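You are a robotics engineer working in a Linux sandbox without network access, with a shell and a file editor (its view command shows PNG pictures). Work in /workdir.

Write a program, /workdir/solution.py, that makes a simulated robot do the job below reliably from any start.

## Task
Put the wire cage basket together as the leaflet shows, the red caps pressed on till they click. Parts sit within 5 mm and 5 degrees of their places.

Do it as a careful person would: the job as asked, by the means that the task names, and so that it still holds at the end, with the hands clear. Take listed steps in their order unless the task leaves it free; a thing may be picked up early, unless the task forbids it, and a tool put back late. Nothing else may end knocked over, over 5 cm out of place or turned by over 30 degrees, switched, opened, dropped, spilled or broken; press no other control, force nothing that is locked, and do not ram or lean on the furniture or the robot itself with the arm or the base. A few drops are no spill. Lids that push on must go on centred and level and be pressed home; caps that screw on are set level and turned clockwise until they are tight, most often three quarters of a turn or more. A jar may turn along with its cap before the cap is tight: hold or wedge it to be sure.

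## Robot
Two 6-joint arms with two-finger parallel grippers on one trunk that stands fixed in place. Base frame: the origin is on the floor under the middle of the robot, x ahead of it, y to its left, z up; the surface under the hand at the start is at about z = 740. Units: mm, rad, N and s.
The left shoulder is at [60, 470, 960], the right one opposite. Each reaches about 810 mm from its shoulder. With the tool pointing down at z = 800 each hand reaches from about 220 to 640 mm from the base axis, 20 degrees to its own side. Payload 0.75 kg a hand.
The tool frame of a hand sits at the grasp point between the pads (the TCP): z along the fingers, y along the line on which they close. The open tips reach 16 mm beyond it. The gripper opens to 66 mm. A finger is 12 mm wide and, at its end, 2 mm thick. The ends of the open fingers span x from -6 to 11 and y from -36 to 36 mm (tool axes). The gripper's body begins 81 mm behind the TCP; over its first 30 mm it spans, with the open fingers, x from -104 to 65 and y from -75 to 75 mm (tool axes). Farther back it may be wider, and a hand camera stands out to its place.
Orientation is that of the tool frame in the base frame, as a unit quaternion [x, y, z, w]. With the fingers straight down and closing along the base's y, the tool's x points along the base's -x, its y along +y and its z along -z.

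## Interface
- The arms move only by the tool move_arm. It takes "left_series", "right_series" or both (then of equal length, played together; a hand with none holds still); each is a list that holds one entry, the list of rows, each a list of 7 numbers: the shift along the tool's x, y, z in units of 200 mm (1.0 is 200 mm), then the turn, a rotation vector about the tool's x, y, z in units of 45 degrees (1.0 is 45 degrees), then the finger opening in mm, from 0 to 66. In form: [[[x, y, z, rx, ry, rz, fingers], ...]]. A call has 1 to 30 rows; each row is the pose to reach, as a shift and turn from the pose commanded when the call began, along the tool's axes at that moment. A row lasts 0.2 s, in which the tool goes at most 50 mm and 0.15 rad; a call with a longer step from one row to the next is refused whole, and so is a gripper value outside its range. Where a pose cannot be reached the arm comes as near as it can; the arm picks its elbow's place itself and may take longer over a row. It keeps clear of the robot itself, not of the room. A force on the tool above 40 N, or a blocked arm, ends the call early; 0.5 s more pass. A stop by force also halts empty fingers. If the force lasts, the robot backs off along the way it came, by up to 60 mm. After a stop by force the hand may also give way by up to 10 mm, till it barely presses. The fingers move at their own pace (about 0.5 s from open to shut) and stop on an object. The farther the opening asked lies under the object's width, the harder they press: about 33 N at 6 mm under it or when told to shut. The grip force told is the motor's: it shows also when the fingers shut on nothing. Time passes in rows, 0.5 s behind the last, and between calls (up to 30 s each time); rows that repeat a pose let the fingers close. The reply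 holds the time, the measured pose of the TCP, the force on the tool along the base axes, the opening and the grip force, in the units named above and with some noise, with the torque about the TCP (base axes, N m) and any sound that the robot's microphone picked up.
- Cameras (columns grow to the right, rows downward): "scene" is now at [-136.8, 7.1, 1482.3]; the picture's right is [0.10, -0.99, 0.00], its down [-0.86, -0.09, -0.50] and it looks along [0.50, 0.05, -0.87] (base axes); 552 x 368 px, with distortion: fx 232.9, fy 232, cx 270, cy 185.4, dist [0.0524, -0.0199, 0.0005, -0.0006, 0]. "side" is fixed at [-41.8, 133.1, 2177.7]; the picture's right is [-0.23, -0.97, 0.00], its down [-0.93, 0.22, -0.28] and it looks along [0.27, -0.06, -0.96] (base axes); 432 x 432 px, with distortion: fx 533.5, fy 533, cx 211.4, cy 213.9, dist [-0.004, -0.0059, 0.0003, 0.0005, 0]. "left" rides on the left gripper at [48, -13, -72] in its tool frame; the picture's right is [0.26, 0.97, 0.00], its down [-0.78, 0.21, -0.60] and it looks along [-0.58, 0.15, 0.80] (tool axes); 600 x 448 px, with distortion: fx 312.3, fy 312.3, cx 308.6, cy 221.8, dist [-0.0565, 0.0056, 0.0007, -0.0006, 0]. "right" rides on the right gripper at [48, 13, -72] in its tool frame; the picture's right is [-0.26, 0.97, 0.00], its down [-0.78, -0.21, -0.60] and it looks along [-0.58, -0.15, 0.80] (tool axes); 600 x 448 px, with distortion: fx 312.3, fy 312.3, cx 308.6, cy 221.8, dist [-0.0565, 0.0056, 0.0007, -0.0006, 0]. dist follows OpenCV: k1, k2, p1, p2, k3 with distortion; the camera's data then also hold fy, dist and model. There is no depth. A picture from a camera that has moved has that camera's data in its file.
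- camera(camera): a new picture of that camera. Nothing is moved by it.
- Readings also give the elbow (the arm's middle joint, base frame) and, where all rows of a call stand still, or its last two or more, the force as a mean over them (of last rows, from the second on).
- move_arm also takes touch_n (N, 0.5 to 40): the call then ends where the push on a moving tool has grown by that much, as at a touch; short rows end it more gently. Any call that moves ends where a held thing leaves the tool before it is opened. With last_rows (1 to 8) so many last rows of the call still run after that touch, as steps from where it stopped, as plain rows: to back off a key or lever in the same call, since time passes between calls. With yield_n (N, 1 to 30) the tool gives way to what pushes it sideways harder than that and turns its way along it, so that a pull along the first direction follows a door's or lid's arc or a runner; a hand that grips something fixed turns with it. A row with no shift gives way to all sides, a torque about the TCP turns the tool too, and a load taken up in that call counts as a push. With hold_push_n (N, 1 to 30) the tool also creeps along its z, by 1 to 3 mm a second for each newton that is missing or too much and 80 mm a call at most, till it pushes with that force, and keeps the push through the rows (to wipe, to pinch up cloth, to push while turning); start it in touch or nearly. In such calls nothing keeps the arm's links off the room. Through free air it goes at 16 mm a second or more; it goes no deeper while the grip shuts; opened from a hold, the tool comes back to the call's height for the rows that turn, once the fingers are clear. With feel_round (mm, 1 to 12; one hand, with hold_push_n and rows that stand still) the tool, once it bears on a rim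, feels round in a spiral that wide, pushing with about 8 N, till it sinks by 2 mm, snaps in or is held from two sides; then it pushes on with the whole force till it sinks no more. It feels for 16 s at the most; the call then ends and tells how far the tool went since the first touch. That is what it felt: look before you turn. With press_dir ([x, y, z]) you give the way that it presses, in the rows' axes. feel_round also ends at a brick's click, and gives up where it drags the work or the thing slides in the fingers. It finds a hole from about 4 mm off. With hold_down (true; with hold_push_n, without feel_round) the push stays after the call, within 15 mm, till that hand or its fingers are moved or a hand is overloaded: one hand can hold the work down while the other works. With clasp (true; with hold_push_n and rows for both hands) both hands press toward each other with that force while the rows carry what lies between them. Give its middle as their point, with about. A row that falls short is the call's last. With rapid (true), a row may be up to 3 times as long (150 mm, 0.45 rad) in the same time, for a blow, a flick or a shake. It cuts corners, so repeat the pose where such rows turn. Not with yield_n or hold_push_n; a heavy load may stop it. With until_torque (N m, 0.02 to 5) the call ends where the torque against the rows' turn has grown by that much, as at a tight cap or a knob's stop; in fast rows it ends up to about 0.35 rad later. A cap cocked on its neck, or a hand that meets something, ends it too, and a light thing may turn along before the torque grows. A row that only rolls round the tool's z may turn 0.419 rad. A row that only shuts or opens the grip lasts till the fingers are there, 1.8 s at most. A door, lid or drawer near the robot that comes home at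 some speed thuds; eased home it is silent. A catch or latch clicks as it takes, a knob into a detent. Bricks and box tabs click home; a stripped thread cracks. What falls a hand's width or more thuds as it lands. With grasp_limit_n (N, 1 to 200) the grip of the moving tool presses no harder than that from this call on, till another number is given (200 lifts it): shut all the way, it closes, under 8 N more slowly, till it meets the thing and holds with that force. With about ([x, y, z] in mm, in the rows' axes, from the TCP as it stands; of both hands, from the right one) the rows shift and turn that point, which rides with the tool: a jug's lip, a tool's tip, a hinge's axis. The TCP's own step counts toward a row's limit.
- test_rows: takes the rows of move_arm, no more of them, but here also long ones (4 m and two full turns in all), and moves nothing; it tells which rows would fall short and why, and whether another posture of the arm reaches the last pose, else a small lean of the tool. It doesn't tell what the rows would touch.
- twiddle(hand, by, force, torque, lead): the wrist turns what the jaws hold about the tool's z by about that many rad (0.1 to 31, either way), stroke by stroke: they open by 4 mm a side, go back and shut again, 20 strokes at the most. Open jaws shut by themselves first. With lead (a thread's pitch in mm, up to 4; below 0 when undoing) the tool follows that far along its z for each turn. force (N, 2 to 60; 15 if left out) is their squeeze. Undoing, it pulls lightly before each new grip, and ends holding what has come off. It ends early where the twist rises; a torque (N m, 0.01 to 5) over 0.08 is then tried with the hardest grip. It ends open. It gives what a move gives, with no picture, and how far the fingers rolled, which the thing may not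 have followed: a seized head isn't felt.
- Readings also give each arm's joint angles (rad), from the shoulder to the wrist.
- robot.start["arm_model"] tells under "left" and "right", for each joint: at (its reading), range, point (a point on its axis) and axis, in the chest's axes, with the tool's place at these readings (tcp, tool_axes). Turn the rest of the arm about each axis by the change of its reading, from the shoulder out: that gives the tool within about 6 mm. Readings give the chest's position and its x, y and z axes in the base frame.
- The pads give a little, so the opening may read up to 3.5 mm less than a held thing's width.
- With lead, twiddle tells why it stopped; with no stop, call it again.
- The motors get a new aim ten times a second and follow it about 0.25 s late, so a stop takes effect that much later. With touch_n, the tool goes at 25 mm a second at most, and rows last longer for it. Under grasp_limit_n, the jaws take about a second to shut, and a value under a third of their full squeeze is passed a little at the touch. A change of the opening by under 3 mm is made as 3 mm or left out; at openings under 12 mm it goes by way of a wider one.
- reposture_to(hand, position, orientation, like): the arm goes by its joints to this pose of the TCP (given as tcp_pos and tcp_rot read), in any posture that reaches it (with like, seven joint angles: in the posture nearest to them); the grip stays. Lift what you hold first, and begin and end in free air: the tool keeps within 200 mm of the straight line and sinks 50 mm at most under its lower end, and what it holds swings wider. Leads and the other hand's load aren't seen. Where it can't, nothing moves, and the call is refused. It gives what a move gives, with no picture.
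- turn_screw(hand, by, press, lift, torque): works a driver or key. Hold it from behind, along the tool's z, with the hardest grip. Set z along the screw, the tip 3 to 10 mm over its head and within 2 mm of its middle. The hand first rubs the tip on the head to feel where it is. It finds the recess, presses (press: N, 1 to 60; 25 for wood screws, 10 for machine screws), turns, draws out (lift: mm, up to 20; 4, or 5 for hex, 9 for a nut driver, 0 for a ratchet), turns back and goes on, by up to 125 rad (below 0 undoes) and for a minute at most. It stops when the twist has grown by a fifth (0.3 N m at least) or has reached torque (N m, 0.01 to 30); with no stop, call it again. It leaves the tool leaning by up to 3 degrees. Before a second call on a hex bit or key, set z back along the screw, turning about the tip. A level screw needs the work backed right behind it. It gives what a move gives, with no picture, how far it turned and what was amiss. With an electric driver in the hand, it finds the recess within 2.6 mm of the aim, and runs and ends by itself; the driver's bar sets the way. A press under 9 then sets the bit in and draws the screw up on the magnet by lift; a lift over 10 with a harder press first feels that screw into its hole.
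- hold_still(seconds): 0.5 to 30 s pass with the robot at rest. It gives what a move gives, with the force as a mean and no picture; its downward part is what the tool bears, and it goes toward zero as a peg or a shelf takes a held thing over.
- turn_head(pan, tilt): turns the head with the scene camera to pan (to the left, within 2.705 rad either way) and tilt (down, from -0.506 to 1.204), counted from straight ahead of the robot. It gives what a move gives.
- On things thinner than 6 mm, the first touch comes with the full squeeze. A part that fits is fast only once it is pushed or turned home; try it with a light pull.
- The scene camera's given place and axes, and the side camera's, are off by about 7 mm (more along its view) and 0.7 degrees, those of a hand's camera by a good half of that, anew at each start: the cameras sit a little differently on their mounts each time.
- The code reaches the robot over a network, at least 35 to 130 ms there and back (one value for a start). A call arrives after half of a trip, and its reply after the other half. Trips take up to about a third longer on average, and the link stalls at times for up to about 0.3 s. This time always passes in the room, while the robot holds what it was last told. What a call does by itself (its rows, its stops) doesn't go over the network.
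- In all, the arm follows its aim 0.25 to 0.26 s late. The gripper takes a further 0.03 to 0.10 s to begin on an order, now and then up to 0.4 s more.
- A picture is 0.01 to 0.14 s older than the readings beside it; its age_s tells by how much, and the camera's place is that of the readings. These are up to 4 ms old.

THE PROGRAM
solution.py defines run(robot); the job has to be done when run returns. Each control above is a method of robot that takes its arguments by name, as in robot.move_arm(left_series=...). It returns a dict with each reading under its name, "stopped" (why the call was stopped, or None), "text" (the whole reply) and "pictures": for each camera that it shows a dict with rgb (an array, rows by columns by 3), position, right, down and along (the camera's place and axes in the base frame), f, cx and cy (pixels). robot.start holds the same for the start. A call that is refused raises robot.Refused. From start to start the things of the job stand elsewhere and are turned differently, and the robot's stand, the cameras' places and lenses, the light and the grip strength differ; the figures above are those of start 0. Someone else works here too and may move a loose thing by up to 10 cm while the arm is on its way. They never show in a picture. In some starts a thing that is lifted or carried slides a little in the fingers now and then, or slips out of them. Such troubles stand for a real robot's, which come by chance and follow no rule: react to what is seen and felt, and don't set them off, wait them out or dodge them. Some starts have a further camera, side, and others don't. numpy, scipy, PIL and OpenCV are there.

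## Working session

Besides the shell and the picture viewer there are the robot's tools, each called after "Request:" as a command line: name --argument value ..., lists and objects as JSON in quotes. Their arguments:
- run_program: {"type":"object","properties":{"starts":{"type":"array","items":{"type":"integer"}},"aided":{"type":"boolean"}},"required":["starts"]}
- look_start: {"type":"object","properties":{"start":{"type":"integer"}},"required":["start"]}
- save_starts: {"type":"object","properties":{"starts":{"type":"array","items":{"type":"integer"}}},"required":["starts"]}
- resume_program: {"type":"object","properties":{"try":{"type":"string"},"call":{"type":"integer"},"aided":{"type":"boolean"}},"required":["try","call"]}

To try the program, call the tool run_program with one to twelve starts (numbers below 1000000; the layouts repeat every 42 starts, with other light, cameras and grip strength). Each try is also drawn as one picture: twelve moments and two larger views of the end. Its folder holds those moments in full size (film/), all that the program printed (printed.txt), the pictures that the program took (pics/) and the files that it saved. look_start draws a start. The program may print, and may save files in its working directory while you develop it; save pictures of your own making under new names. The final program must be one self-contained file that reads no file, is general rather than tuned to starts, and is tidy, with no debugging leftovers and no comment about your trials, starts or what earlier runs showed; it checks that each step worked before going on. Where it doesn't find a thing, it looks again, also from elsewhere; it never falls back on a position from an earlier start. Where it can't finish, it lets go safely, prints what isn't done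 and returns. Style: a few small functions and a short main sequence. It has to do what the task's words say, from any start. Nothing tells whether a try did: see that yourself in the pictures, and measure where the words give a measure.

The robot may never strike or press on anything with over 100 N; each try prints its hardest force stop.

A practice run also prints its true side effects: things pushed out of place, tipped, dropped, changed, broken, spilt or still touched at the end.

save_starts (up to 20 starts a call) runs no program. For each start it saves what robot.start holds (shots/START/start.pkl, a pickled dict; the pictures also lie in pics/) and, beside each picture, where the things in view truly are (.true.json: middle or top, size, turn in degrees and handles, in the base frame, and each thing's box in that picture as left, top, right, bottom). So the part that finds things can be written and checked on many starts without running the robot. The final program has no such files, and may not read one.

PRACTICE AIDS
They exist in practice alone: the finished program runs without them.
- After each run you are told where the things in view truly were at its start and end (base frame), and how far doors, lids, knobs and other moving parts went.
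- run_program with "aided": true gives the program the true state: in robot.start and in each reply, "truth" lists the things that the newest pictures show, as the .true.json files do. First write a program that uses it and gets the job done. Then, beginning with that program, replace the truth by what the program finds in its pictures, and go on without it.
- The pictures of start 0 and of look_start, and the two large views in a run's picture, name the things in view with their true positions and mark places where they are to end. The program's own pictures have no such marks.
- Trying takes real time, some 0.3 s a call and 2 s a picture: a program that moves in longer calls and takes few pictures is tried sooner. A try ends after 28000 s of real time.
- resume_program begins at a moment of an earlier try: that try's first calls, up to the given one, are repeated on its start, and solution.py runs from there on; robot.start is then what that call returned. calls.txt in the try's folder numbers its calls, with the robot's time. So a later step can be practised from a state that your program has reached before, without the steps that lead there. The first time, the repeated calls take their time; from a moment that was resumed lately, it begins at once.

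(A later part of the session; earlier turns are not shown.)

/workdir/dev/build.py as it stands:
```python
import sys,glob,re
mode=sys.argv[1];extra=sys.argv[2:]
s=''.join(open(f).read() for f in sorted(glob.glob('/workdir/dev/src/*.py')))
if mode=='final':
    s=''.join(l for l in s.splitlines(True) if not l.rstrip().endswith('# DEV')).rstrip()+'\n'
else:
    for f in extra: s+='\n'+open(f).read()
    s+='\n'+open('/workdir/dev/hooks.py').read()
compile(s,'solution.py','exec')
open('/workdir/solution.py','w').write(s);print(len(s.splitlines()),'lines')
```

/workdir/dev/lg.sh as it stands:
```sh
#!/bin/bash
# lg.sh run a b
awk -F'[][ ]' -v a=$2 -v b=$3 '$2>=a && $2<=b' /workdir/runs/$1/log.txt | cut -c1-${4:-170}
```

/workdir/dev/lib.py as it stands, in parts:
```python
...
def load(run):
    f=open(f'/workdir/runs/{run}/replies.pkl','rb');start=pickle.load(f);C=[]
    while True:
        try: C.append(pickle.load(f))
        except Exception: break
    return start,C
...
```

Request:
run_program --starts '[164,165,204,210,211,212,213,214,215,216,217,218]' --aided true

```text
start 164: the program ran to its end; ended at 1133 s after 577 calls; force stops 0; side effects: none; picture: runs/027_start164/film.png
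truly, at the start (base frame, mm): basket deck middle [496.0, -17.0, 774.0], turned -90.0 degrees; corner post middle [590.0, -214.0, 825.0], turned -84.0 degrees; corner post middle [597.0, -286.0, 825.0], turned -84.0 degrees; corner post middle [510.0, -222.0, 825.0], turned -84.0 degrees; corner post middle [517.0, -294.0, 825.0], turned -84.0 degrees; long wire panel middle [565.0, 317.0, 813.0], turned -90.0 degrees; long wire panel middle [500.0, 317.0, 813.0], turned -90.0 degrees; short wire panel middle [435.0, 316.0, 813.0], turned -90.0 degrees; short wire panel middle [370.0, 316.0, 813.0], turned -90.0 degrees; low wire divider middle [304.0, 315.0, 800.0], turned -90.0 degrees; post cap middle [427.0, -381.0, 749.0], turned -36.0 degrees; post cap middle [323.0, -57.0, 749.0], turned -123.0 degrees; post cap middle [408.0, -231.0, 749.0], turned -145.0 degrees; post cap middle [760.0, -291.0, 749.0], turned 33.0 degrees; panel rack middle [434.0, 316.0, 765.0], turned -90.0 degrees
truly, at the end (base frame, mm): basket deck middle [496.0, -17.0, 774.0], turned -90.0 degrees; corner post middle [407.0, 110.0, 827.0], turned -89.0 degrees; corner post middle [583.0, 111.0, 827.0], turned 1.0 degrees; corner post middle [409.0, -146.0, 827.0], turned -89.0 degrees; corner post middle [585.0, -145.0, 827.0], turned -179.0 degrees; long wire panel middle [408.0, -19.0, 833.0], turned -90.0 degrees; long wire panel middle [585.0, -18.0, 833.0], turned -90.0 degrees; short wire panel middle [498.0, -145.0, 833.0], turned -179.0 degrees; short wire panel middle [496.0, 111.0, 833.0], turned -180.0 degrees; low wire divider middle [497.0, -17.0, 820.0], turned -179.0 degrees; post cap middle [407.0, 110.0, 906.0], turned -103.0 degrees; post cap middle [583.0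, 111.0, 906.0], turned -112.0 degrees; post cap middle [585.0, -145.0, 906.0], turned -163.0 degrees; post cap middle [409.0, -146.0, 906.0], turned 87.0 degrees; light switch rocker middle [836.0, 300.0, 1243.0], turned to 7.0 degrees (shut -7.0, open 7.0)
truly, parts that move: light switch rocker turns from -7 (shut) to 7 (open) degrees: 7 at the start, 7 to 7 on the way, 7 at the end

start 165: the program ran to its end; ended at 1185 s after 601 calls; force stops 0; side effects: none; picture: runs/027_start165/film.png
truly, at the start (base frame, mm): basket deck middle [444.0, -80.0, 774.0], turned -3.0 degrees; corner post middle [553.0, -311.0, 825.0], turned -87.0 degrees; corner post middle [557.0, -383.0, 825.0], turned -87.0 degrees; corner post middle [473.0, -315.0, 825.0], turned -87.0 degrees; corner post middle [477.0, -387.0, 825.0], turned -87.0 degrees; long wire panel middle [587.0, 226.0, 813.0], turned -87.0 degrees; long wire panel middle [522.0, 223.0, 813.0], turned -87.0 degrees; short wire panel middle [457.0, 219.0, 813.0], turned -87.0 degrees; short wire panel middle [392.0, 216.0, 813.0], turned -87.0 degrees; low wire divider middle [327.0, 213.0, 800.0], turned -87.0 degrees; post cap middle [340.0, -275.0, 749.0], turned -108.0 degrees; post cap middle [404.0, -335.0, 749.0], turned -37.0 degrees; post cap middle [667.0, -383.0, 749.0], turned 142.0 degrees; post cap middle [439.0, -462.0, 749.0], turned -10.0 degrees; post stand middle [515.0, -349.0, 755.0], turned -87.0 degrees; panel rack middle [456.0, 219.0, 765.0], turned -87.0 degrees
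truly, at the end (base frame, mm): basket deck middle [444.0, -80.0, 774.0], turned -3.0 degrees; corner post middle [311.0, -161.0, 827.0], turned -3.0 degrees; corner post middle [577.0, 1.0, 827.0], turned -93.0 degrees; corner post middle [321.0, 15.0, 827.0], turned -4.0 degrees; corner post middle [567.0, -175.0, 827.0], turned 177.0 degrees; long wire panel middle [448.0, 7.0, 833.0], turned -3.0 degrees; long wire panel middle [439.0, -168.0, 833.0], turned 177.0 degrees; short wire panel middle [316.0, -74.0, 833.0], turned -93.0 degrees; short wire panel middle [572.0, -86.0, 833.0], turned 87.0 degrees; low wire divider middle [445.0, -79.0, 820.0], turned -93.0 degrees; post cap middle [321.0, 15.0, 906.0], turned 147.0 degrees; post cap middle [311.0, -161.0, 906.0], turned 39.0 degrees; post cap middle [567.0, -175.0, 906.0], turned 143.0 degrees; post cap middle [577.0, 1.0, 906.0], turned -84.0 degrees; light switch rocker middle [835.0, 300.0, 1243.0], turned to 7.0 degrees (shut -7.0, open 7.0)
truly, parts that move: light switch rocker turns from -7 (shut) to 7 (open) degrees: 7 at the start, 7 to 7 on the way, 7 at the end

start 204: the program ran to its end; ended at 1225 s after 623 calls; force stops 0; side effects: none; picture: runs/027_start204/film.png
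truly, at the start (base frame, mm): basket deck middle [567.0, -17.0, 774.0], turned -101.0 degrees; corner post middle [668.0, -239.0, 825.0], turned -75.0 degrees; corner post middle [687.0, -308.0, 825.0], turned -75.0 degrees; corner post middle [590.0, -260.0, 825.0], turned -75.0 degrees; corner post middle [610.0, -330.0, 825.0], turned -75.0 degrees; long wire panel middle [663.0, 299.0, 813.0], turned -90.0 degrees; long wire panel middle [598.0, 298.0, 813.0], turned -90.0 degrees; short wire panel middle [533.0, 298.0, 813.0], turned -90.0 degrees; short wire panel middle [468.0, 297.0, 813.0], turned -90.0 degrees; low wire divider middle [403.0, 297.0, 800.0], turned -90.0 degrees; post cap middle [706.0, -439.0, 749.0], turned 42.0 degrees; post cap middle [503.0, -344.0, 749.0], turned -156.0 degrees; post cap middle [460.0, -421.0, 749.0], turned 62.0 degrees; post cap middle [639.0, -410.0, 749.0], turned -124.0 degrees
truly, at the end (base frame, mm): basket deck middle [567.0, -17.0, 774.0], turned -101.0 degrees; corner post middle [505.0, 125.0, 827.0], turned 80.0 degrees; corner post middle [457.0, -127.0, 827.0], turned -101.0 degrees; corner post middle [678.0, 92.0, 827.0], turned -11.0 degrees; corner post middle [629.0, -160.0, 827.0], turned -101.0 degrees; long wire panel middle [481.0, -2.0, 833.0], turned -101.0 degrees; long wire panel middle [654.0, -34.0, 833.0], turned -101.0 degrees; short wire panel middle [592.0, 108.0, 833.0], turned -11.0 degrees; short wire panel middle [542.0, -143.0, 833.0], turned 169.0 degrees; low wire divider middle [569.0, -16.0, 820.0], turned -11.0 degrees; post cap middle [629.0, -160.0, 906.0], turned 72.0 degrees; post cap middle [678.0, 92.0, 906.0], turned 116.0 degrees; post cap middle [505.0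, 125.0, 906.0], turned 19.0 degrees; post cap middle [457.0, -127.0, 906.0], turned -33.0 degrees
truly, parts that move: light switch rocker turns from -7 (shut) to 7 (open) degrees: 7 at the start, 7 to 7 on the way, 7 at the end

start 210: the program ran to its end; ended at 1195 s after 594 calls; force stops 0; side effects: none; picture: runs/027_start210/film.png
truly, at the start (base frame, mm): basket deck middle [438.0, 8.0, 774.0], turned -90.0 degrees; corner post middle [518.0, -288.0, 825.0], turned -82.0 degrees; corner post middle [527.0, -359.0, 825.0], turned -82.0 degrees; corner post middle [438.0, -298.0, 825.0], turned -82.0 degrees; corner post middle [448.0, -370.0, 825.0], turned -82.0 degrees; long wire panel middle [561.0, 325.0, 813.0], turned -90.0 degrees; long wire panel middle [496.0, 325.0, 813.0], turned -90.0 degrees; short wire panel middle [431.0, 326.0, 813.0], turned -90.0 degrees; short wire panel middle [366.0, 326.0, 813.0], turned -90.0 degrees; low wire divider middle [301.0, 326.0, 800.0], turned -90.0 degrees; post cap middle [446.0, -193.0, 749.0], turned 41.0 degrees; post cap middle [278.0, -258.0, 749.0], turned 125.0 degrees; post cap middle [277.0, -46.0, 749.0], turned -138.0 degrees; post cap middle [372.0, -446.0, 749.0], turned 6.0 degrees; panel rack middle [430.0, 326.0, 765.0], turned -90.0 degrees; post stand middle [483.0, -329.0, 755.0], turned -82.0 degrees
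truly, at the end (base frame, mm): basket deck middle [438.0, 8.0, 774.0], turned -90.0 degrees; corner post middle [349.0, -119.0, 827.0], turned -90.0 degrees; corner post middle [527.0, 135.0, 827.0], turned -90.0 degrees; corner post middle [351.0, 137.0, 827.0], turned -90.0 degrees; corner post middle [525.0, -121.0, 827.0], turned -90.0 degrees; long wire panel middle [351.0, 8.0, 833.0], turned -91.0 degrees; long wire panel middle [526.0, 6.0, 833.0], turned -90.0 degrees; short wire panel middle [436.0, -121.0, 833.0], turned 179.0 degrees; short wire panel middle [438.0, 136.0, 833.0], turned 179.0 degrees; low wire divider middle [437.0, 10.0, 820.0], turned 180.0 degrees; post cap middle [525.0, -121.0, 906.0], turned -69.0 degrees; post cap middle [349.0, -119.0, 906.0], turned 128.0 degrees; post cap middle [351.0, 137.0, 906.0], turned -2.0 degrees; post cap middle [527.0, 135.0, 906.0], turned -73.0 degrees; light switch rocker middle [786.0, 300.0, 1243.0], turned to 7.0 degrees (shut -7.0, open 7.0)
truly, parts that move: light switch rocker turns from -7 (shut) to 7 (open) degrees: 7 at the start, 7 to 7 on the way, 7 at the end

start 211: the program ran to its end; ended at 1195 s after 568 calls; force stops 0; side effects: none; picture: runs/027_start211/film.png
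truly, at the start (base frame, mm): basket deck middle [456.0, 74.0, 774.0], turned -88.0 degrees; corner post middle [530.0, -159.0, 825.0], turned -95.0 degrees; corner post middle [524.0, -231.0, 825.0], turned -95.0 degrees; corner post middle [450.0, -152.0, 825.0], turned -95.0 degrees; corner post middle [444.0, -224.0, 825.0], turned -95.0 degrees; long wire panel middle [537.0, 411.0, 813.0], turned -94.0 degrees; long wire panel middle [472.0, 416.0, 813.0], turned -94.0 degrees; short wire panel middle [407.0, 421.0, 813.0], turned -94.0 degrees; short wire panel middle [343.0, 426.0, 813.0], turned -94.0 degrees; low wire divider middle [278.0, 431.0, 800.0], turned -94.0 degrees; post cap middle [378.0, -290.0, 749.0], turned 89.0 degrees; post cap middle [457.0, -313.0, 749.0], turned 33.0 degrees; post cap middle [625.0, -218.0, 749.0], turned -134.0 degrees; post cap middle [285.0, -40.0, 749.0], turned 16.0 degrees; panel rack middle [407.0, 421.0, 765.0], turned -94.0 degrees; post stand middle [487.0, -192.0, 755.0], turned -95.0 degrees
truly, at the end (base frame, mm): basket deck middle [455.0, 74.0, 774.0], turned -88.0 degrees; corner post middle [363.0, 199.0, 827.0], turned -88.0 degrees; corner post middle [547.0, -51.0, 827.0], turned -178.0 degrees; corner post middle [372.0, -57.0, 827.0], turned -89.0 degrees; corner post middle [539.0, 205.0, 827.0], turned -88.0 degrees; long wire panel middle [367.0, 70.0, 833.0], turned 92.0 degrees; long wire panel middle [543.0, 77.0, 833.0], turned -88.0 degrees; short wire panel middle [460.0, -55.0, 833.0], turned -178.0 degrees; short wire panel middle [452.0, 202.0, 833.0], turned -178.0 degrees; low wire divider middle [456.0, 73.0, 820.0], turned -178.0 degrees; post cap middle [547.0, -51.0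, 906.0], turned -55.0 degrees; post cap middle [363.0, 199.0, 906.0], turned -14.0 degrees; post cap middle [372.0, -57.0, 906.0], turned -106.0 degrees; post cap middle [539.0, 205.0, 906.0], turned 22.0 degrees; light switch rocker middle [785.0, 400.0, 1243.0], turned to 7.0 degrees (shut -7.0, open 7.0)
truly, parts that move: light switch rocker turns from -7 (shut) to 7 (open) degrees: 7 at the start, 7 to 7 on the way, 7 at the end

start 212: the program ran to its end; ended at 1246 s after 614 calls; force stops 0; side effects: none; picture: runs/027_start212/film.png
truly, at the start (base frame, mm): basket deck middle [508.0, -69.0, 774.0], turned 167.0 degrees; corner post middle [561.0, -254.0, 825.0], turned -85.0 degrees; corner post middle [568.0, -326.0, 825.0], turned -85.0 degrees; corner post middle [482.0, -261.0, 825.0], turned -85.0 degrees; corner post middle [488.0, -333.0, 825.0], turned -85.0 degrees; long wire panel middle [648.0, 296.0, 813.0], turned -96.0 degrees; long wire panel middle [583.0, 303.0, 813.0], turned -96.0 degrees; short wire panel middle [519.0, 310.0, 813.0], turned -96.0 degrees; short wire panel middle [454.0, 317.0, 813.0], turned -96.0 degrees; low wire divider middle [389.0, 324.0, 800.0], turned -96.0 degrees; post cap middle [382.0, -341.0, 749.0], turned -62.0 degrees; post cap middle [650.0, -320.0, 749.0], turned -173.0 degrees; post cap middle [496.0, -439.0, 749.0], turned -154.0 degrees; post cap middle [747.0, -359.0, 749.0], turned 66.0 degrees; panel rack middle [518.0, 310.0, 765.0], turned -96.0 degrees
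truly, at the end (base frame, mm): basket deck middle [480.0, -81.0, 774.0], turned 163.0 degrees; corner post middle [331.0, -128.0, 827.0], turned -17.0 degrees; corner post middle [628.0, -34.0, 827.0], turned -107.0 degrees; corner post middle [383.0, 41.0, 827.0], turned -17.0 degrees; corner post middle [577.0, -202.0, 827.0], turned -108.0 degrees; long wire panel middle [453.0, -164.0, 833.0], turned 163.0 degrees; long wire panel middle [506.0, 3.0, 833.0], turned -17.0 degrees; short wire panel middle [357.0, -45.0, 833.0], turned -107.0 degrees; short wire panel middle [602.0, -118.0, 833.0], turned 73.0 degrees; low wire divider middle [479.0, -79.0, 820.0], turned -107.0 degrees; post cap middle [628.0, -34.0, 906.0], turned 52.0 degrees; post cap middle [331.0, -128.0, 906.0], turned 152.0 degrees; post cap middle [383.0, 41.0, 906.0], turned -152.0 degrees; post cap middle [577.0, -202.0, 906.0], turned 90.0 degrees
truly, parts that move: light switch rocker turns from -7 (shut) to 7 (open) degrees: 7 at the start, 7 to 7 on the way, 7 at the end

start 213: the program ran to its end; ended at 1154 s after 564 calls; force stops 0; side effects: none; picture: runs/027_start213/film.png
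truly, at the start (base frame, mm): basket deck middle [430.0, -25.0, 774.0], turned -90.0 degrees; corner post middle [547.0, -293.0, 825.0], turned -89.0 degrees; corner post middle [548.0, -365.0, 825.0], turned -89.0 degrees; corner post middle [467.0, -294.0, 825.0], turned -89.0 degrees; corner post middle [468.0, -366.0, 825.0], turned -89.0 degrees; long wire panel middle [538.0, 271.0, 813.0], turned -99.0 degrees; long wire panel middle [474.0, 281.0, 813.0], turned -99.0 degrees; short wire panel middle [409.0, 291.0, 813.0], turned -99.0 degrees; short wire panel middle [345.0, 300.0, 813.0], turned -99.0 degrees; low wire divider middle [281.0, 310.0, 800.0], turned -99.0 degrees; post cap middle [274.0, -155.0, 749.0], turned 79.0 degrees; post cap middle [362.0, -236.0, 749.0], turned -63.0 degrees; post cap middle [332.0, -327.0, 749.0], turned 2.0 degrees; post cap middle [506.0, -222.0, 749.0], turned 16.0 degrees; panel rack middle [409.0, 291.0, 765.0], turned -99.0 degrees; post stand middle [508.0, -330.0, 755.0], turned -89.0 degrees
truly, at the end (base frame, mm): basket deck middle [430.0, -25.0, 774.0], turned -90.0 degrees; corner post middle [342.0, 103.0, 827.0], turned -91.0 degrees; corner post middle [518.0, -153.0, 827.0], turned 179.0 degrees; corner post middle [342.0, -153.0, 827.0], turned -91.0 degrees; corner post middle [518.0, 103.0, 827.0], turned -90.0 degrees; long wire panel middle [342.0, -25.0, 833.0], turned -90.0 degrees; long wire panel middle [518.0, -26.0, 833.0], turned -89.0 degrees; short wire panel middle [429.0, -153.0, 833.0], turned -180.0 degrees; short wire panel middle [429.0, 102.0, 833.0], turned 180.0 degrees; low wire divider middle [427.0, -26.0, 820.0], turned -180.0 degrees; post cap middle [518.0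, -153.0, 906.0], turned 179.0 degrees; post cap middle [518.0, 103.0, 906.0], turned -118.0 degrees; post cap middle [342.0, 103.0, 906.0], turned -90.0 degrees; post cap middle [342.0, -153.0, 906.0], turned 155.0 degrees; light switch rocker middle [786.0, 300.0, 1243.0], turned to 7.0 degrees (shut -7.0, open 7.0)
truly, parts that move: light switch rocker turns from -7 (shut) to 7 (open) degrees: 7 at the start, 7 to 7 on the way, 7 at the end

start 214: the program ran to its end; ended at 1137 s after 565 calls; force stops 0; side effects: none; picture: runs/027_start214/film.png
truly, at the start (base frame, mm): basket deck middle [430.0, -25.0, 774.0], turned -90.0 degrees; corner post middle [434.0, -274.0, 825.0], turned -60.0 degrees; corner post middle [470.0, -336.0, 825.0], turned -60.0 degrees; corner post middle [365.0, -313.0, 825.0], turned -60.0 degrees; corner post middle [400.0, -376.0, 825.0], turned -60.0 degrees; long wire panel middle [533.0, 311.0, 813.0], turned -84.0 degrees; long wire panel middle [469.0, 304.0, 813.0], turned -84.0 degrees; short wire panel middle [404.0, 297.0, 813.0], turned -84.0 degrees; short wire panel middle [339.0, 290.0, 813.0], turned -84.0 degrees; low wire divider middle [275.0, 282.0, 800.0], turned -84.0 degrees; post cap middle [289.0, -236.0, 749.0], turned 172.0 degrees; post cap middle [267.0, -158.0, 749.0], turned 146.0 degrees; post cap middle [734.0, -317.0, 749.0], turned -139.0 degrees; post cap middle [547.0, -250.0, 749.0], turned 92.0 degrees; post stand middle [417.0, -325.0, 755.0], turned -60.0 degrees; panel rack middle [403.0, 297.0, 765.0], turned -84.0 degrees
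truly, at the end (base frame, mm): basket deck middle [430.0, -25.0, 774.0], turned -90.0 degrees; corner post middle [518.0, -153.0, 827.0], turned 0.0 degrees; corner post middle [342.0, -153.0, 827.0], turned -90.0 degrees; corner post middle [342.0, 103.0, 827.0], turned -89.0 degrees; corner post middle [518.0, 103.0, 827.0], turned 0.0 degrees; long wire panel middle [342.0, -26.0, 833.0], turned -90.0 degrees; long wire panel middle [518.0, -26.0, 833.0], turned -90.0 degrees; short wire panel middle [430.0, -153.0, 833.0], turned 180.0 degrees; short wire panel middle [430.0, 102.0, 833.0], turned 180.0 degrees; low wire divider middle [430.0, -26.0, 820.0], turned 180.0 degrees; post cap middle [518.0, -153.0, 906.0], turned 27.0 degrees; post cap middle [342.0, -153.0, 906.0], turned 140.0 degrees; post cap middle [342.0, 103.0, 906.0], turned -164.0 degrees; post cap middle [518.0, 103.0, 906.0], turned 36.0 degrees; light switch rocker middle [786.0, 300.0, 1243.0], turned to 7.0 degrees (shut -7.0, open 7.0)
truly, parts that move: light switch rocker turns from -7 (shut) to 7 (open) degrees: 7 at the start, 7 to 7 on the way, 7 at the end

start 215: the program ran to its end; ended at 1122 s after 557 calls; force stops 0; side effects: none; picture: runs/027_start215/film.png
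truly, at the start (base frame, mm): basket deck middle [458.0, 65.0, 774.0], turned 101.0 degrees; corner post middle [530.0, -149.0, 825.0], turned -88.0 degrees; corner post middle [532.0, -221.0, 825.0], turned -88.0 degrees; corner post middle [450.0, -151.0, 825.0], turned -88.0 degrees; corner post middle [452.0, -223.0, 825.0], turned -88.0 degrees; long wire panel middle [595.0, 415.0, 813.0], turned -91.0 degrees; long wire panel middle [530.0, 416.0, 813.0], turned -91.0 degrees; short wire panel middle [465.0, 417.0, 813.0], turned -91.0 degrees; short wire panel middle [400.0, 418.0, 813.0], turned -91.0 degrees; low wire divider middle [334.0, 419.0, 800.0], turned -91.0 degrees; post cap middle [341.0, -321.0, 749.0], turned 59.0 degrees; post cap middle [340.0, -172.0, 749.0], turned 126.0 degrees; post cap middle [414.0, -299.0, 749.0], turned 135.0 degrees; post cap middle [543.0, -290.0, 749.0], turned 148.0 degrees; panel rack middle [464.0, 417.0, 765.0], turned -91.0 degrees; post stand middle [491.0, -186.0, 755.0], turned -88.0 degrees
truly, at the end (base frame, mm): basket deck middle [458.0, 65.0, 774.0], turned 101.0 degrees; corner post middle [348.0, 174.0, 827.0], turned -81.0 degrees; corner post middle [569.0, -43.0, 827.0], turned -168.0 degrees; corner post middle [521.0, 208.0, 827.0], turned 11.0 degrees; corner post middle [396.0, -77.0, 827.0], turned -79.0 degrees; long wire panel middle [372.0, 47.0, 833.0], turned -79.0 degrees; long wire panel middle [545.0, 81.0, 833.0], turned -79.0 degrees; short wire panel middle [435.0, 191.0, 833.0], turned -169.0 degrees; short wire panel middle [482.0, -61.0, 833.0], turned -169.0 degrees; low wire divider middle [459.0, 65.0, 820.0], turned -169.0 degrees; post cap middle [396.0, -77.0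, 906.0], turned 155.0 degrees; post cap middle [521.0, 208.0, 906.0], turned 107.0 degrees; post cap middle [348.0, 174.0, 906.0], turned 88.0 degrees; post cap middle [569.0, -43.0, 906.0], turned 89.0 degrees; light switch rocker middle [835.0, 400.0, 1243.0], turned to 7.0 degrees (shut -7.0, open 7.0)
truly, parts that move: light switch rocker turns from -7 (shut) to 7 (open) degrees: 7 at the start, 7 to 7 on the way, 7 at the end

start 216: the program ran to its end; ended at 1262 s after 602 calls; force stops 0; side effects: none; picture: runs/027_start216/film.png
truly, at the start (base frame, mm): basket deck middle [452.0, 75.0, 774.0], turned 18.0 degrees; corner post middle [585.0, -172.0, 825.0], turned -93.0 degrees; corner post middle [582.0, -244.0, 825.0], turned -93.0 degrees; corner post middle [506.0, -168.0, 825.0], turned -93.0 degrees; corner post middle [502.0, -240.0, 825.0], turned -93.0 degrees; long wire panel middle [596.0, 410.0, 813.0], turned -87.0 degrees; long wire panel middle [531.0, 407.0, 813.0], turned -87.0 degrees; short wire panel middle [466.0, 403.0, 813.0], turned -87.0 degrees; short wire panel middle [401.0, 400.0, 813.0], turned -87.0 degrees; low wire divider middle [336.0, 396.0, 800.0], turned -87.0 degrees; post cap middle [403.0, -305.0, 749.0], turned -51.0 degrees; post cap middle [660.0, -251.0, 749.0], turned 126.0 degrees; post cap middle [304.0, -347.0, 749.0], turned -146.0 degrees; post cap middle [601.0, -106.0, 749.0], turned -91.0 degrees; panel rack middle [466.0, 403.0, 765.0], turned -87.0 degrees; post stand middle [544.0, -206.0, 755.0], turned -93.0 degrees
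truly, at the end (base frame, mm): basket deck middle [452.0, 75.0, 774.0], turned 18.0 degrees; corner post middle [303.0, 119.0, 827.0], turned -162.0 degrees; corner post middle [601.0, 30.0, 827.0], turned -161.0 degrees; corner post middle [357.0, -48.0, 827.0], turned -72.0 degrees; corner post middle [546.0, 198.0, 827.0], turned -72.0 degrees; long wire panel middle [424.0, 158.0, 833.0], turned 18.0 degrees; long wire panel middle [478.0, -9.0, 833.0], turned -163.0 degrees; short wire panel middle [574.0, 113.0, 833.0], turned -72.0 degrees; short wire panel middle [330.0, 36.0, 833.0], turned -72.0 degrees; low wire divider middle [453.0, 77.0, 820.0], turned 108.0 degrees; post cap middle [546.0, 198.0, 906.0], turned -170.0 degrees; post cap middle [601.0, 30.0, 906.0], turned 83.0 degrees; post cap middle [303.0, 119.0, 906.0], turned 75.0 degrees; post cap middle [357.0, -48.0, 906.0], turned -69.0 degrees; light switch rocker middle [836.0, 400.0, 1243.0], turned to 7.0 degrees (shut -7.0, open 7.0)
truly, parts that move: light switch rocker turns from -7 (shut) to 7 (open) degrees: 7 at the start, 7 to 7 on the way, 7 at the end

start 217: the program ran to its end; ended at 1156 s after 576 calls; force stops 0; side effects: none; picture: runs/027_start217/film.png
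truly, at the start (base frame, mm): basket deck middle [473.0, 75.0, 774.0], turned -90.0 degrees; corner post middle [591.0, -152.0, 825.0], turned -88.0 degrees; corner post middle [593.0, -224.0, 825.0], turned -88.0 degrees; corner post middle [511.0, -154.0, 825.0], turned -88.0 degrees; corner post middle [513.0, -226.0, 825.0], turned -88.0 degrees; long wire panel middle [582.0, 378.0, 813.0], turned -94.0 degrees; long wire panel middle [517.0, 383.0, 813.0], turned -94.0 degrees; short wire panel middle [452.0, 388.0, 813.0], turned -94.0 degrees; short wire panel middle [387.0, 392.0, 813.0], turned -94.0 degrees; low wire divider middle [322.0, 397.0, 800.0], turned -94.0 degrees; post cap middle [359.0, -143.0, 749.0], turned -150.0 degrees; post cap middle [662.0, -308.0, 749.0], turned 10.0 degrees; post cap middle [568.0, -303.0, 749.0], turned -67.0 degrees; post cap middle [319.0, -22.0, 749.0], turned 40.0 degrees; panel rack middle [451.0, 388.0, 765.0], turned -94.0 degrees
truly, at the end (base frame, mm): basket deck middle [473.0, 75.0, 774.0], turned -90.0 degrees; corner post middle [384.0, 202.0, 827.0], turned -90.0 degrees; corner post middle [562.0, -53.0, 827.0], turned -179.0 degrees; corner post middle [385.0, -54.0, 827.0], turned -89.0 degrees; corner post middle [560.0, 203.0, 827.0], turned -90.0 degrees; long wire panel middle [384.0, 74.0, 833.0], turned -90.0 degrees; long wire panel middle [561.0, 75.0, 833.0], turned -90.0 degrees; short wire panel middle [472.0, 203.0, 833.0], turned -179.0 degrees; short wire panel middle [473.0, -54.0, 833.0], turned 180.0 degrees; low wire divider middle [472.0, 73.0, 820.0], turned -180.0 degrees; post cap middle [384.0, 202.0, 906.0], turned 139.0 degrees; post cap middle [385.0, -54.0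, 906.0], turned 68.0 degrees; post cap middle [562.0, -53.0, 906.0], turned -40.0 degrees; post cap middle [560.0, 203.0, 906.0], turned -7.0 degrees; light switch rocker middle [836.0, 400.0, 1243.0], turned to 7.0 degrees (shut -7.0, open 7.0)
truly, parts that move: light switch rocker turns from -7 (shut) to 7 (open) degrees: 7 at the start, 7 to 7 on the way, 7 at the end

start 218: the program ran to its end; ended at 1141 s after 574 calls; force stops 0; side effects: none; picture: runs/027_start218/film.png
truly, at the start (base frame, mm): basket deck middle [538.0, -18.0, 774.0], turned -87.0 degrees; corner post middle [720.0, -289.0, 825.0], turned -95.0 degrees; corner post middle [714.0, -360.0, 825.0], turned -95.0 degrees; corner post middle [641.0, -281.0, 825.0], turned -95.0 degrees; corner post middle [634.0, -353.0, 825.0], turned -95.0 degrees; long wire panel middle [612.0, 328.0, 813.0], turned -90.0 degrees; long wire panel middle [547.0, 328.0, 813.0], turned -90.0 degrees; short wire panel middle [482.0, 327.0, 813.0], turned -90.0 degrees; short wire panel middle [417.0, 327.0, 813.0], turned -90.0 degrees; low wire divider middle [352.0, 327.0, 800.0], turned -90.0 degrees; post cap middle [544.0, -215.0, 749.0], turned -67.0 degrees; post cap middle [376.0, -135.0, 749.0], turned -110.0 degrees; post cap middle [493.0, -385.0, 749.0], turned 125.0 degrees; post cap middle [542.0, -458.0, 749.0], turned -36.0 degrees; panel rack middle [482.0, 327.0, 765.0], turned -90.0 degrees
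truly, at the end (base frame, mm): basket deck middle [538.0, -18.0, 774.0], turned -87.0 degrees; corner post middle [457.0, -151.0, 827.0], turned 3.0 degrees; corner post middle [443.0, 105.0, 827.0], turned 3.0 degrees; corner post middle [619.0, 114.0, 827.0], turned 92.0 degrees; corner post middle [633.0, -141.0, 827.0], turned -176.0 degrees; long wire panel middle [450.0, -24.0, 833.0], turned -87.0 degrees; long wire panel middle [625.0, -13.0, 833.0], turned -87.0 degrees; short wire panel middle [531.0, 110.0, 833.0], turned -177.0 degrees; short wire panel middle [545.0, -146.0, 833.0], turned -177.0 degrees; low wire divider middle [537.0, -19.0, 820.0], turned -177.0 degrees; post cap middle [457.0, -151.0, 906.0], turned -23.0 degrees; post cap middle [619.0, 114.0, 906.0], turned -140.0 degrees; post cap middle [443.0, 105.0, 906.0], turned -162.0 degrees; post cap middle [633.0, -141.0, 906.0], turned -5.0 degrees
truly, parts that move: light switch rocker turns from -7 (shut) to 7 (open) degrees: 7 at the start, 7 to 7 on the way, 7 at the end; door lever turns from 0 (shut) to 40 (open) degrees: -0 at the start, -0 to -0 on the way, -0 at the end
```

```bash
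cd /workdir/dev; python3 build.py final; for d in ../runs/027_start*; do echo "$(basename $d): wig $(grep -c wiggle $d/log.txt) chose $(grep -c chose $d/log.txt) $(grep -c DONE $d/log.txt)"; grep -h "TROUBLE\|DROP\|FOUND" $d/log.txt | cut -c1-150; done; cat s2.py | head -30
```

```text
1978 lines
027_start164: wig 2 chose 1 1
027_start165: wig 1 chose 1 1
027_start204: wig 1 chose 1 1
027_start210: wig 0 chose 1 1
027_start211: wig 2 chose 1 1
027_start212: wig 1 chose 1 1
027_start213: wig 0 chose 0 1
027_start214: wig 2 chose 2 1
027_start215: wig 0 chose 2 1
[126 223s] TROUBLE the post has slid in the fingers
[524 1054s] TROUBLE the cap is not where it should be
027_start216: wig 0 chose 1 1
027_start217: wig 0 chose 1 1
027_start218: wig 1 chose 0 1
import sys,glob,re
for f in sorted(glob.glob(f'/workdir/runs/{sys.argv[1]}*/log.txt')):
    o=[];L=open(f).read().splitlines()
    for k,l in enumerate(L):
        m=re.match(r'\[(\d+) (\d+)s\] (.*)',l)
        if not m:
            if re.match(r'[A-Za-z_.]+(Error|Trouble|Refused)|Trouble',l): o.append(' EXC '+l[:90])
            continue
        n,t,s=m.groups()
        if s.startswith('plan handover'): o.append('H')
        elif s.startswith('plan relay'): o.append('R')
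        elif s.startswith('plan '): o.append(' '+s[5])
        elif s.startswith('placed'): o.append('.')
        elif s.startswith('  tilt') and int(s.split()[1])>35: o.append('/'+s.split()[1])
        elif s.startswith('wiggle'): o.append(f'~{n}')
        elif s.startswith('chose') and int(n)>40: o.append(f'({n}c{s.split()[1]}{s.split()[3][:2]})')
        elif s.startswith(('TROUBLE','DROP','REFUSED','few','FOUND','hunt')): o.append(f'[{n} {s.replace("TROUBLE the ","")[:80]}]')
        elif s.startswith('!!') and 'snap' not in s and 'stopped' not in s and 'camera' not in s: o.append(f'<{n} {s[12:60]}>')
        elif s.startswith(('DONE','END')): o.append(f' {s[:4]}'+(f'{n} {t}s cpu{float(s.split()[-1]):.0f}' if s[0]=='E' else ''))
    o=[a for a,b in zip(o,['']+o) if not(a[0]=='[' and b[:1]=='[' and a.split(' ',1)[1]==b.split(' ',1)[1])]
    print(f.split('/')[-2][4:],''.join(o))
```

```bash
cd /workdir/dev; python3 s2.py 027; bash lg.sh 027_start215 118 135 | cut -c1-170; bash lg.sh 027_start215 518 532 | cut -c1-170; cat ../runs/027_start215/printed.txt | head
```

```text
start164  p. pH. p. p. d. sH. s. l. l. c. c~495. c. c~564. DONE END 577 1133s cpu259
start165  p. p. p. p. d. sHHH. s. l. lH. c~483. c. c. c. DONE END 601 1185s cpu253
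start204  pH~80. p. pH. p. d. s. sH. lH. l. c. cR c. c. c. DONE END 623 1225s cpu228
start210  pH. p. p. p. d. s. sH. l. l. c. cR c. c. c. DONE END 594 1195s cpu275
start211  p. pH. p. p~182(190c5po). d. sH. s. l. l. c. c~484. c. c. DONE END 568 1194s cpu274
start212  p. p. p. p. d. sH. s. l. lH. c~493. c. c. c. DONE END 614 1246s cpu243
start213  p. pH. p. p. d. sH. s. l. l. c. c. c. c. DONE END 564 1154s cpu261
start214  p. pH. p. p. d. sH. s. l. l. c. c~479. c. c(543c6ca)~550. DONE END 565 1137s cpu268
start215  p. p. p(126c11po)[126 post has slid in the fingers]. p. d. sH. s. l. l. c. c. c. c[524 cap is not where it should be] c. DONE END 557 1122s cpu273
start216  p. pH. p. p. d. s. s. l(353c1lo). l. cR c. c. c. c. DONE END 602 1262s cpu287
start217  p. pH. p. p. d. sH. s. l. l. c. c. c. c. DONE END 576 1156s cpu269
start218  p. pH. p. p. d. sH. s. l. l. c. c~493. c. c. DONE END 574 1141s cpu247
[118 209s] gripped 27.40 est-true [ 0.2 -2.4 -0.4] yaw -88.0 tilt 0
[123 215s]   look right m3 de0:12/39 st2:67/92 le3:60/91 po10:245/62 po11:52/75
[126 223s] chose 11 for post
[126 223s]   look left m9 de0:249/78 st2:39/83 le3:39/96 po9:63/74 po10:110/64(d8) po12:74/72
[126 223s] TROUBLE the post has slid in the fingers
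[128 230s]   look head m1 de0:88/87 ra1:31/97 st2:17/96 le3:43/93 di4:14/92 sh5:15/90
[131 238s]   look left m2 de0:243/81 st2:55/82 le3:74/96 po9:47/87 po10:164/75
[132 238s]   look right m5 de0:225/86 le3:18/92 po10:222/76
[134 242s]   look left m1 de0:239/81 st2:52/79 le3:73/97 po9:46/86 po10:157/75
[134 242s] hover [ 0.5  0.8 35.9  0.1 -0.   0. ] est-true [ 1.9 -2.2  0.3] yaw -79.0 tilt 0
[518 1038s]   look left m3 st2:26/88 le3:62/86 sh5:104/78 lo8:19/92 po9:56/67 po10:92/78 ca15:13/85 ca16:23/88
[518 1038s] placed [ 0.1  0.1 -0.4 -0.5  0.1  0. ] est-true [ 2.  -4.1 -0.4] yaw 89.0 tilt 0
[522 1047s] find cap 0.68
[522 1047s] plan cap 6.66 right at 0,13 lean 0 roll 0 tilt 0 False
[524 1054s]   look right m2 de0:14/66 st2:96/77 le3:27/99 po9:14/88 ca16:66/0
[524 1054s]   look right m2 de0:14/66 st2:96/77 le3:27/99 po9:14/88
[524 1054s] TROUBLE the cap is not where it should be
[526 1059s]   look head m1 de0:74/83 ra1:32/97 st2:23/89 le3:64/91 po10:13/59
[527 1059s] find cap 0.64
[527 1059s] plan cap 6.59 right at 0,13 lean 0 roll 0 tilt 0 False
[529 1068s]   look right m5 de0:72/86 st2:122/79 le3:62/85 sh5:17/100 po9:32/74 ca16:66/63
[531 1070s]   look right m4 de0:17/91 st2:118/82 le3:34/91 ca16:73/67
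```

View /workdir/runs/027_start212/film.png

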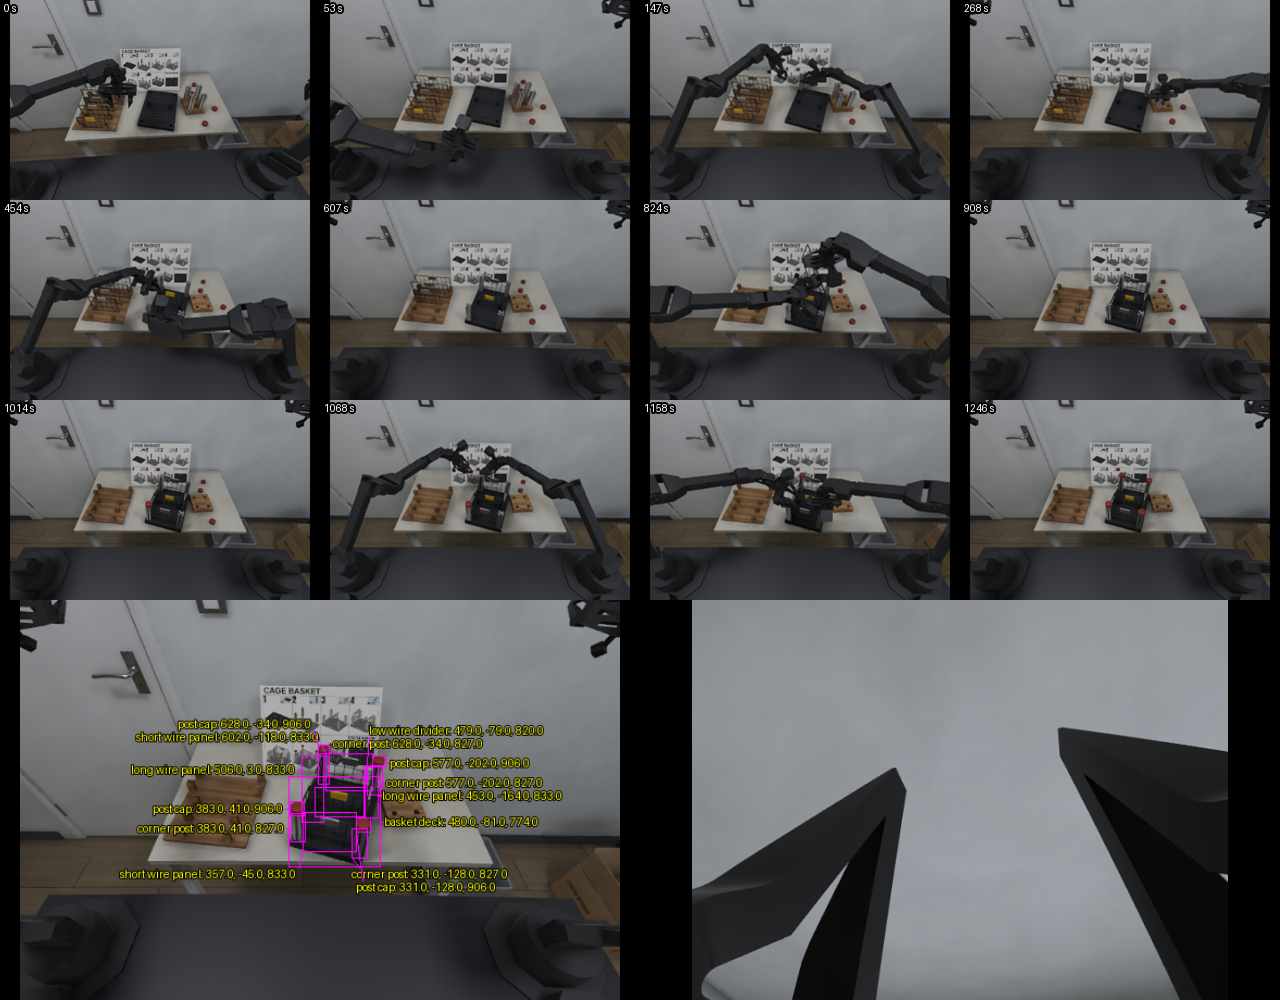

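```bash
cd /workdir/dev; ls ../runs/027_start213 | grep -v '^o0' ; cat hooks.py | head -70; for d in ../runs/027_start*; do awk '/plan divider/{f=1} f&&/hover|entered|placed/{l[n++]=$0} f&&/placed/{exit} END{print l[n-5];print l[n-2];print l[n-1]}' $d/log.txt | sed 's/^\[[0-9 s]*\] //;s/ yaw.*//' | tr -s ' ' | tr '\n' '|'; echo; done
```

```text
calls.txt
film
film.png
log.txt
pics
printed.txt
replies.pkl
solution.py
import pickle,time,traceback
np.set_printoptions(suppress=True,linewidth=200,precision=1)
_S={'t':0,'n':0,'log':None,'truth':[],'pic':0}
def note(*a):
    print(f"[{_S['n']} {_S['t']:.0f}s]",*[f'{x:.2f}' if isinstance(x,float) else x for x in a],file=_S['log'],flush=True)
class _Tap:
    def __init__(s,r): s.r=r;s.start=r.start;s.Refused=r.Refused;s.f=open('replies.pkl','wb');pickle.dump(r.start,s.f)
    def __getattr__(s,name):
        def call(**kw):
            try: r=getattr(s.r,name)(**kw)
            except s.Refused as e:
                note('REFUSED',name,e);pickle.dump((name,kw,str(e)),s.f);raise
            _S['n']+=1;_S['t']=r.get('time',_S['t'])
            if 'truth' in r: _S['truth']=r['truth']['things'] if isinstance(r['truth'],dict) else r['truth']
            d=dict(r);d['pictures']={c:{**p,'rgb':cv2.imencode('.png',p['rgb'],[cv2.IMWRITE_PNG_COMPRESSION,1])[1]} for c,p in r.get('pictures',{}).items()}
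            pickle.dump((name,kw,d),s.f);s.f.flush()
            extra=[l for l in r['text'].split('\n') if l.split(':')[0] not in s.start and 'joints allow' not in l and 'mean force' not in l and 'stops so far' not in l and l!='taken']
            if extra: note('!!',name,extra)
            return r
        return call
def true_of(thing):
    c=apply(thing.pose,thing.kind.middle);key=thing.kind.name.split()[0]
    key={'post':'corner post' if thing.kind is POST else 'stand','panel':'rack'}.get(key,key)
    T=[t for t in _S['truth'] if key in t['name']]
    if not T: return ''
    t=min(T,key=lambda t:np.linalg.norm(t['centre']-c));return f"est-true {c-t['centre']} yaw {t['yaw']} tilt {t['tilt']}"
_run=run
def run(robot):
    _S['log']=open('log.txt','w');t0=time.time();c0=time.process_time()
    try: _run(_Tap(robot))
    except Exception:
        note(traceback.format_exc());print(traceback.format_exc()[-100:])
    note('END wall',time.time()-t0,'cpu',time.process_time()-c0)
def describe(g):
    p=(g@PAD)[:3,3];return f"at {p[0]:.0f},{p[2]:.0f} lean {np.arccos(-g[2,2].clip(-1,1))/DEG:.0f} roll {np.arcsin(g[2,1])/DEG:.0f} tilt {-np.arcsin(g[2,0])/DEG:.0f}"
def _overlay(view,samples,fit,name):
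    im=np.ascontiguousarray((255*(view.image[:,:,::-1]/255).clip(0,1)**0.7).astype('u1'))
    for k,(p,n) in enumerate(zip(samples['pixel'],samples['normal'])):
        t=n[::-1]*[-1,1]*0.6
        cv2.line(im,tuple(((p-t)*16).astype(int)),tuple(((p+t)*16).astype(int)),(0,255,0) if fit[k]>0.3 else (0,0,255),1,cv2.LINE_AA,4)
    cv2.imwrite(name,im)
_observe=Belief.observe
def _obs(s,view,camera,things,screens):
    before=[t.pose for t in things];s.last=None
    r=_observe(s,view,camera,things,screens)
    if _S.get('quiet'): return r
    who=camera.parent.side if camera.parent else 'head'
    note('  look',who,f'm{s.last[3]:.0f}' if s.last else '',' '.join(f"{t.kind.name.split()[-1][:2] if 'panel' not in t.kind.name[1:] else t.kind.name[:2]}{k}:{r[t][0]:.0f}/{r[t][1]*100:.0f}"+(f'(d{d:.0f})' if (d:=np.linalg.norm(t.pose[:3,3]-before[k][:3,3]))>2.5 else '') for k,t in enumerate(things) if r[t][0]>=12))
    if s.last and _S.get('draw',1): _overlay(view,s.last[0],s.last[2],f"o{_S['n']:04}.jpg")
    return r
Belief.observe=_obs
_choose=Room.choose
def _ch(*a,**k):
    _S['quiet']=1
    try: return _choose(*a,**k)
    finally: _S['quiet']=0
Room.choose=_ch

def dump(name,obj):
    names={id(v):k for k,v in globals().items() if isinstance(v,Kind) or isinstance(v,type) and k[0]!='_' and k not in('Rotation','KDTree','ConvexHull')}
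    class P(pickle.Pickler):
        def persistent_id(s,o):
            if isinstance(o,_Tap) or isinstance(o,type) and o.__name__=='Refused': return 'TABLE'
            return names.get(id(o))
    P(open(f"{name}{_S['n']:04}.pkl",'wb')).dump((obj,_S['truth']))
hover [ 0.3 -0.2 39.1 -0.6 -0.2 -0. ] est-true [ 2.9 -2.6 -0.9]|entered [-0.6 -0.7 -0.3 0.1 0. 0.1] est-true [ 2.5 -2.6 -1.3]|placed [-0.4 0. -1.4 -0.1 0.1 0.4] est-true [ 2.3 -3.4 -1.3]|
hover [ 0.2 0.2 39.4 -0.1 0.2 -0.1] est-true [ 0. 0. -0.5]|entered [-1.5 -1.6 -1.6 -1.4 -0. 0.1] est-true [-0.7 -0.1 -1.5]|placed [-0.7 0.5 0.1 -0.6 -0. 0.5] est-true [-0.3 -0.9 0.2]|
hover [-0.7 0.8 42.1 -0. -0.1 0.1] est-true [ 1. 3. -0.8]|entered [-0.4 1.3 0.7 0.6 -0.1 -0.3] est-true [ 0.7 2. -0.2]|placed [-1.4 -0.4 0.2 0.6 -0.2 0.1] est-true [1.1 1.5 0.3]|
hover [ 0.5 -0.8 40.4 -0.5 -0.3 -0.1] est-true [ 2.6 -3.9 -0.6]|entered [ 0.9 0.7 -1.5 0.7 0.1 -0.3] est-true [ 2.9 -4.3 -1.5]|placed [ 0.3 0. -1.5 1.2 0.4 -0. ] est-true [ 3.1 -5.3 -1.5]|
hover [ 0.3 -0.4 39.9 -0.2 -0.2 0.1] est-true [-2.9 -3. -0.9]|entered [-0.1 0.3 -0.3 -0. -0.3 0.1] est-true [-2.4 -2.6 -0.1]|placed [-0.5 0. -1.1 -0.5 -0.2 0. ] est-true [-2. -1.7 -0.9]|
hover [-0.5 0.5 40.5 -0. 0.6 0.1] est-true [ 0.3 0.9 -0.4]|entered [-1.5 -2.6 -0.4 -1.3 0.2 0.3] est-true [-1.2 0.7 -0.4]|placed [-1.2 -0.8 -1. -0.3 -0.2 0.4] est-true [ 0.7 0.5 -0.9]|
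hover [-0.7 0.4 42. -0. -0. -0. ] est-true [-2.8 0.1 0.1]|entered [ 3.1 -0.8 -0.1 -0.8 -0.2 -0.1] est-true [-2.4 -0.4 -0.1]|placed [ 1.8 0.1 -0.8 -0.2 0.8 -0.2] est-true [-2.1 0.3 -0.7]|
hover [-0.6 0.7 42.6 -0.3 -0.1 0.1] est-true [-0.4 0.8 -0.4]|entered [ 0.4 -0.7 -1.3 -0.1 -0.3 0. ] est-true [-0.3 1.3 -1.2]|placed [ 0.2 0. -1. -0.1 -0.1 -0.2] est-true [-0.3 1.6 -1. ]|
hover [ 0.1 -0.2 41. 0. 0.1 0. ] est-true [ 2. -2.2 -1. ]|entered [ 0.4 -1.1 -0.7 -0.2 -0.4 0.2] est-true [ 3.2 -1.5 -0.6]|placed [-0.2 0.1 -1.1 0.4 0.1 0.1] est-true [ 2.4 -2.1 -1.1]|
hover [-0.1 0.2 39.2 0.3 -0.3 -0.2] est-true [ 6.1 1.1 -0.7]|entered [ 0.9 -1.2 -0.6 -0.3 -0.1 0.1] est-true [ 6.6 1.5 -0.5]|placed [ 1.5 -0.6 -0.2 0.9 0.3 0. ] est-true [ 5.7 1.5 -0.2]|
hover [ 0.3 -1.1 39.4 -0.1 0.1 -0. ] est-true [-0. 0.9 -0.5]|entered [ 0.9 -0.9 -1.2 -0.2 -0.1 -0.1] est-true [-0.4 1.6 -1.2]|placed [ 0.6 -0.2 -1.1 -1. -0.3 -0.2] est-true [ 0.1 2.3 -1. ]|
hover [ 0. 0.9 39.7 0.1 -0.2 0. ] est-true [ 0. -4.6 -0.1]|entered [ 1.5 1.2 0.1 0.1 -0.5 0. ] est-true [-0.1 -4.9 0.3]|placed [ 0.3 0.1 -0.7 0.1 -0.1 -0. ] est-true [ 0.7 -3.8 -0.5]|
```

```bash
cd /workdir/dev; export OMP_NUM_THREADS=1; cat > endoff.py <<'EOF'
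"true end offsets of all parts from their places: endoff.py runprefix..."
import sys,glob,pickle,numpy as np
def last_truth(d):
    f=open(d+'/replies.pkl','rb');pickle.load(f);best=None
    while 1:
        try: n,kw,r=pickle.load(f)
        except Exception: break
        if isinstance(r,dict) and 'truth' in r:
            T=r['truth']['things'] if isinstance(r['truth'],dict) else r['truth'];N=[t['name'] for t in T]
            if 'basket deck' in N and any('divider' in x for x in N): best=T
    return best
for p in sys.argv[1:]:
    o=[]
    for d in sorted(glob.glob(f'/workdir/runs/{p}_*')):
        try: T=last_truth(d)
        except FileNotFoundError: continue
        if not T: continue
        D=[t for t in T if t['name']=='basket deck'][0];V=[t for t in T if 'divider' in t['name']][0]
        a=np.radians(D['yaw']);v=np.array(V['centre'])-D['centre'];o.append(f"{abs(-np.sin(a)*v[0]+np.cos(a)*v[1]):.1f}/{abs(np.cos(a)*v[0]+np.sin(a)*v[1]):.1f}/{V['tilt']}")
    print(p,*o,flush=True)
EOF
timeout 550 python3 endoff.py 020 021 022 023 026 027
```

```text
020 0.9/1.1/0 0.0/2.0/3 0.1/2.0/3 0.0/2.0/3 0.1/1.0/1 1.8/2.2/3 2.0/0.0/1 1.0/1.0/1 0.0/0.0/1 0.2/1.0/2
021 128.4/319.3/1 1.0/1.0/1 0.9/1.1/2 0.0/2.0/3 27.0/13.0/90 0.9/1.1/1 0.0/1.0/2 0.9/1.1/1 1.0/1.0/1 1.0/2.0/3
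022 2.0/1.0/3 0.0/1.0/2 0.0/1.0/1 0.0/0.0/0 288.7/164.7/1 1.0/2.0/3 0.0/1.0/1 2.9/0.6/0 1.6/1.6/3 0.0/1.0/3 0.9/2.0/3 0.1/2.0/3
023 1.3/2.5/3 0.7/2.1/3 0.9/2.0/3 1.0/1.0/3 141.2/323.8/1 1.0/2.0/3 1.1/1.9/3 0.0/1.0/1 2.0/1.0/0 0.2/2.0/3 0.1/2.0/3 1.8/2.2/2
026 1.0/1.0/3 1.0/1.0/3 1.0/2.0/3 151.0/322.0/1 141.4/130.5/163 1.7/76.5/90 0.1/1.0/2 1.0/1.0/0
027 1.0/0.0/1 1.1/0.9/1 1.8/1.4/3 1.0/2.0/3 1.0/1.0/2 1.6/1.5/2 3.0/1.0/2 0.0/1.0/2 1.0/0.2/0 1.6/1.6/3 1.0/2.0/3 1.1/0.9/1
```

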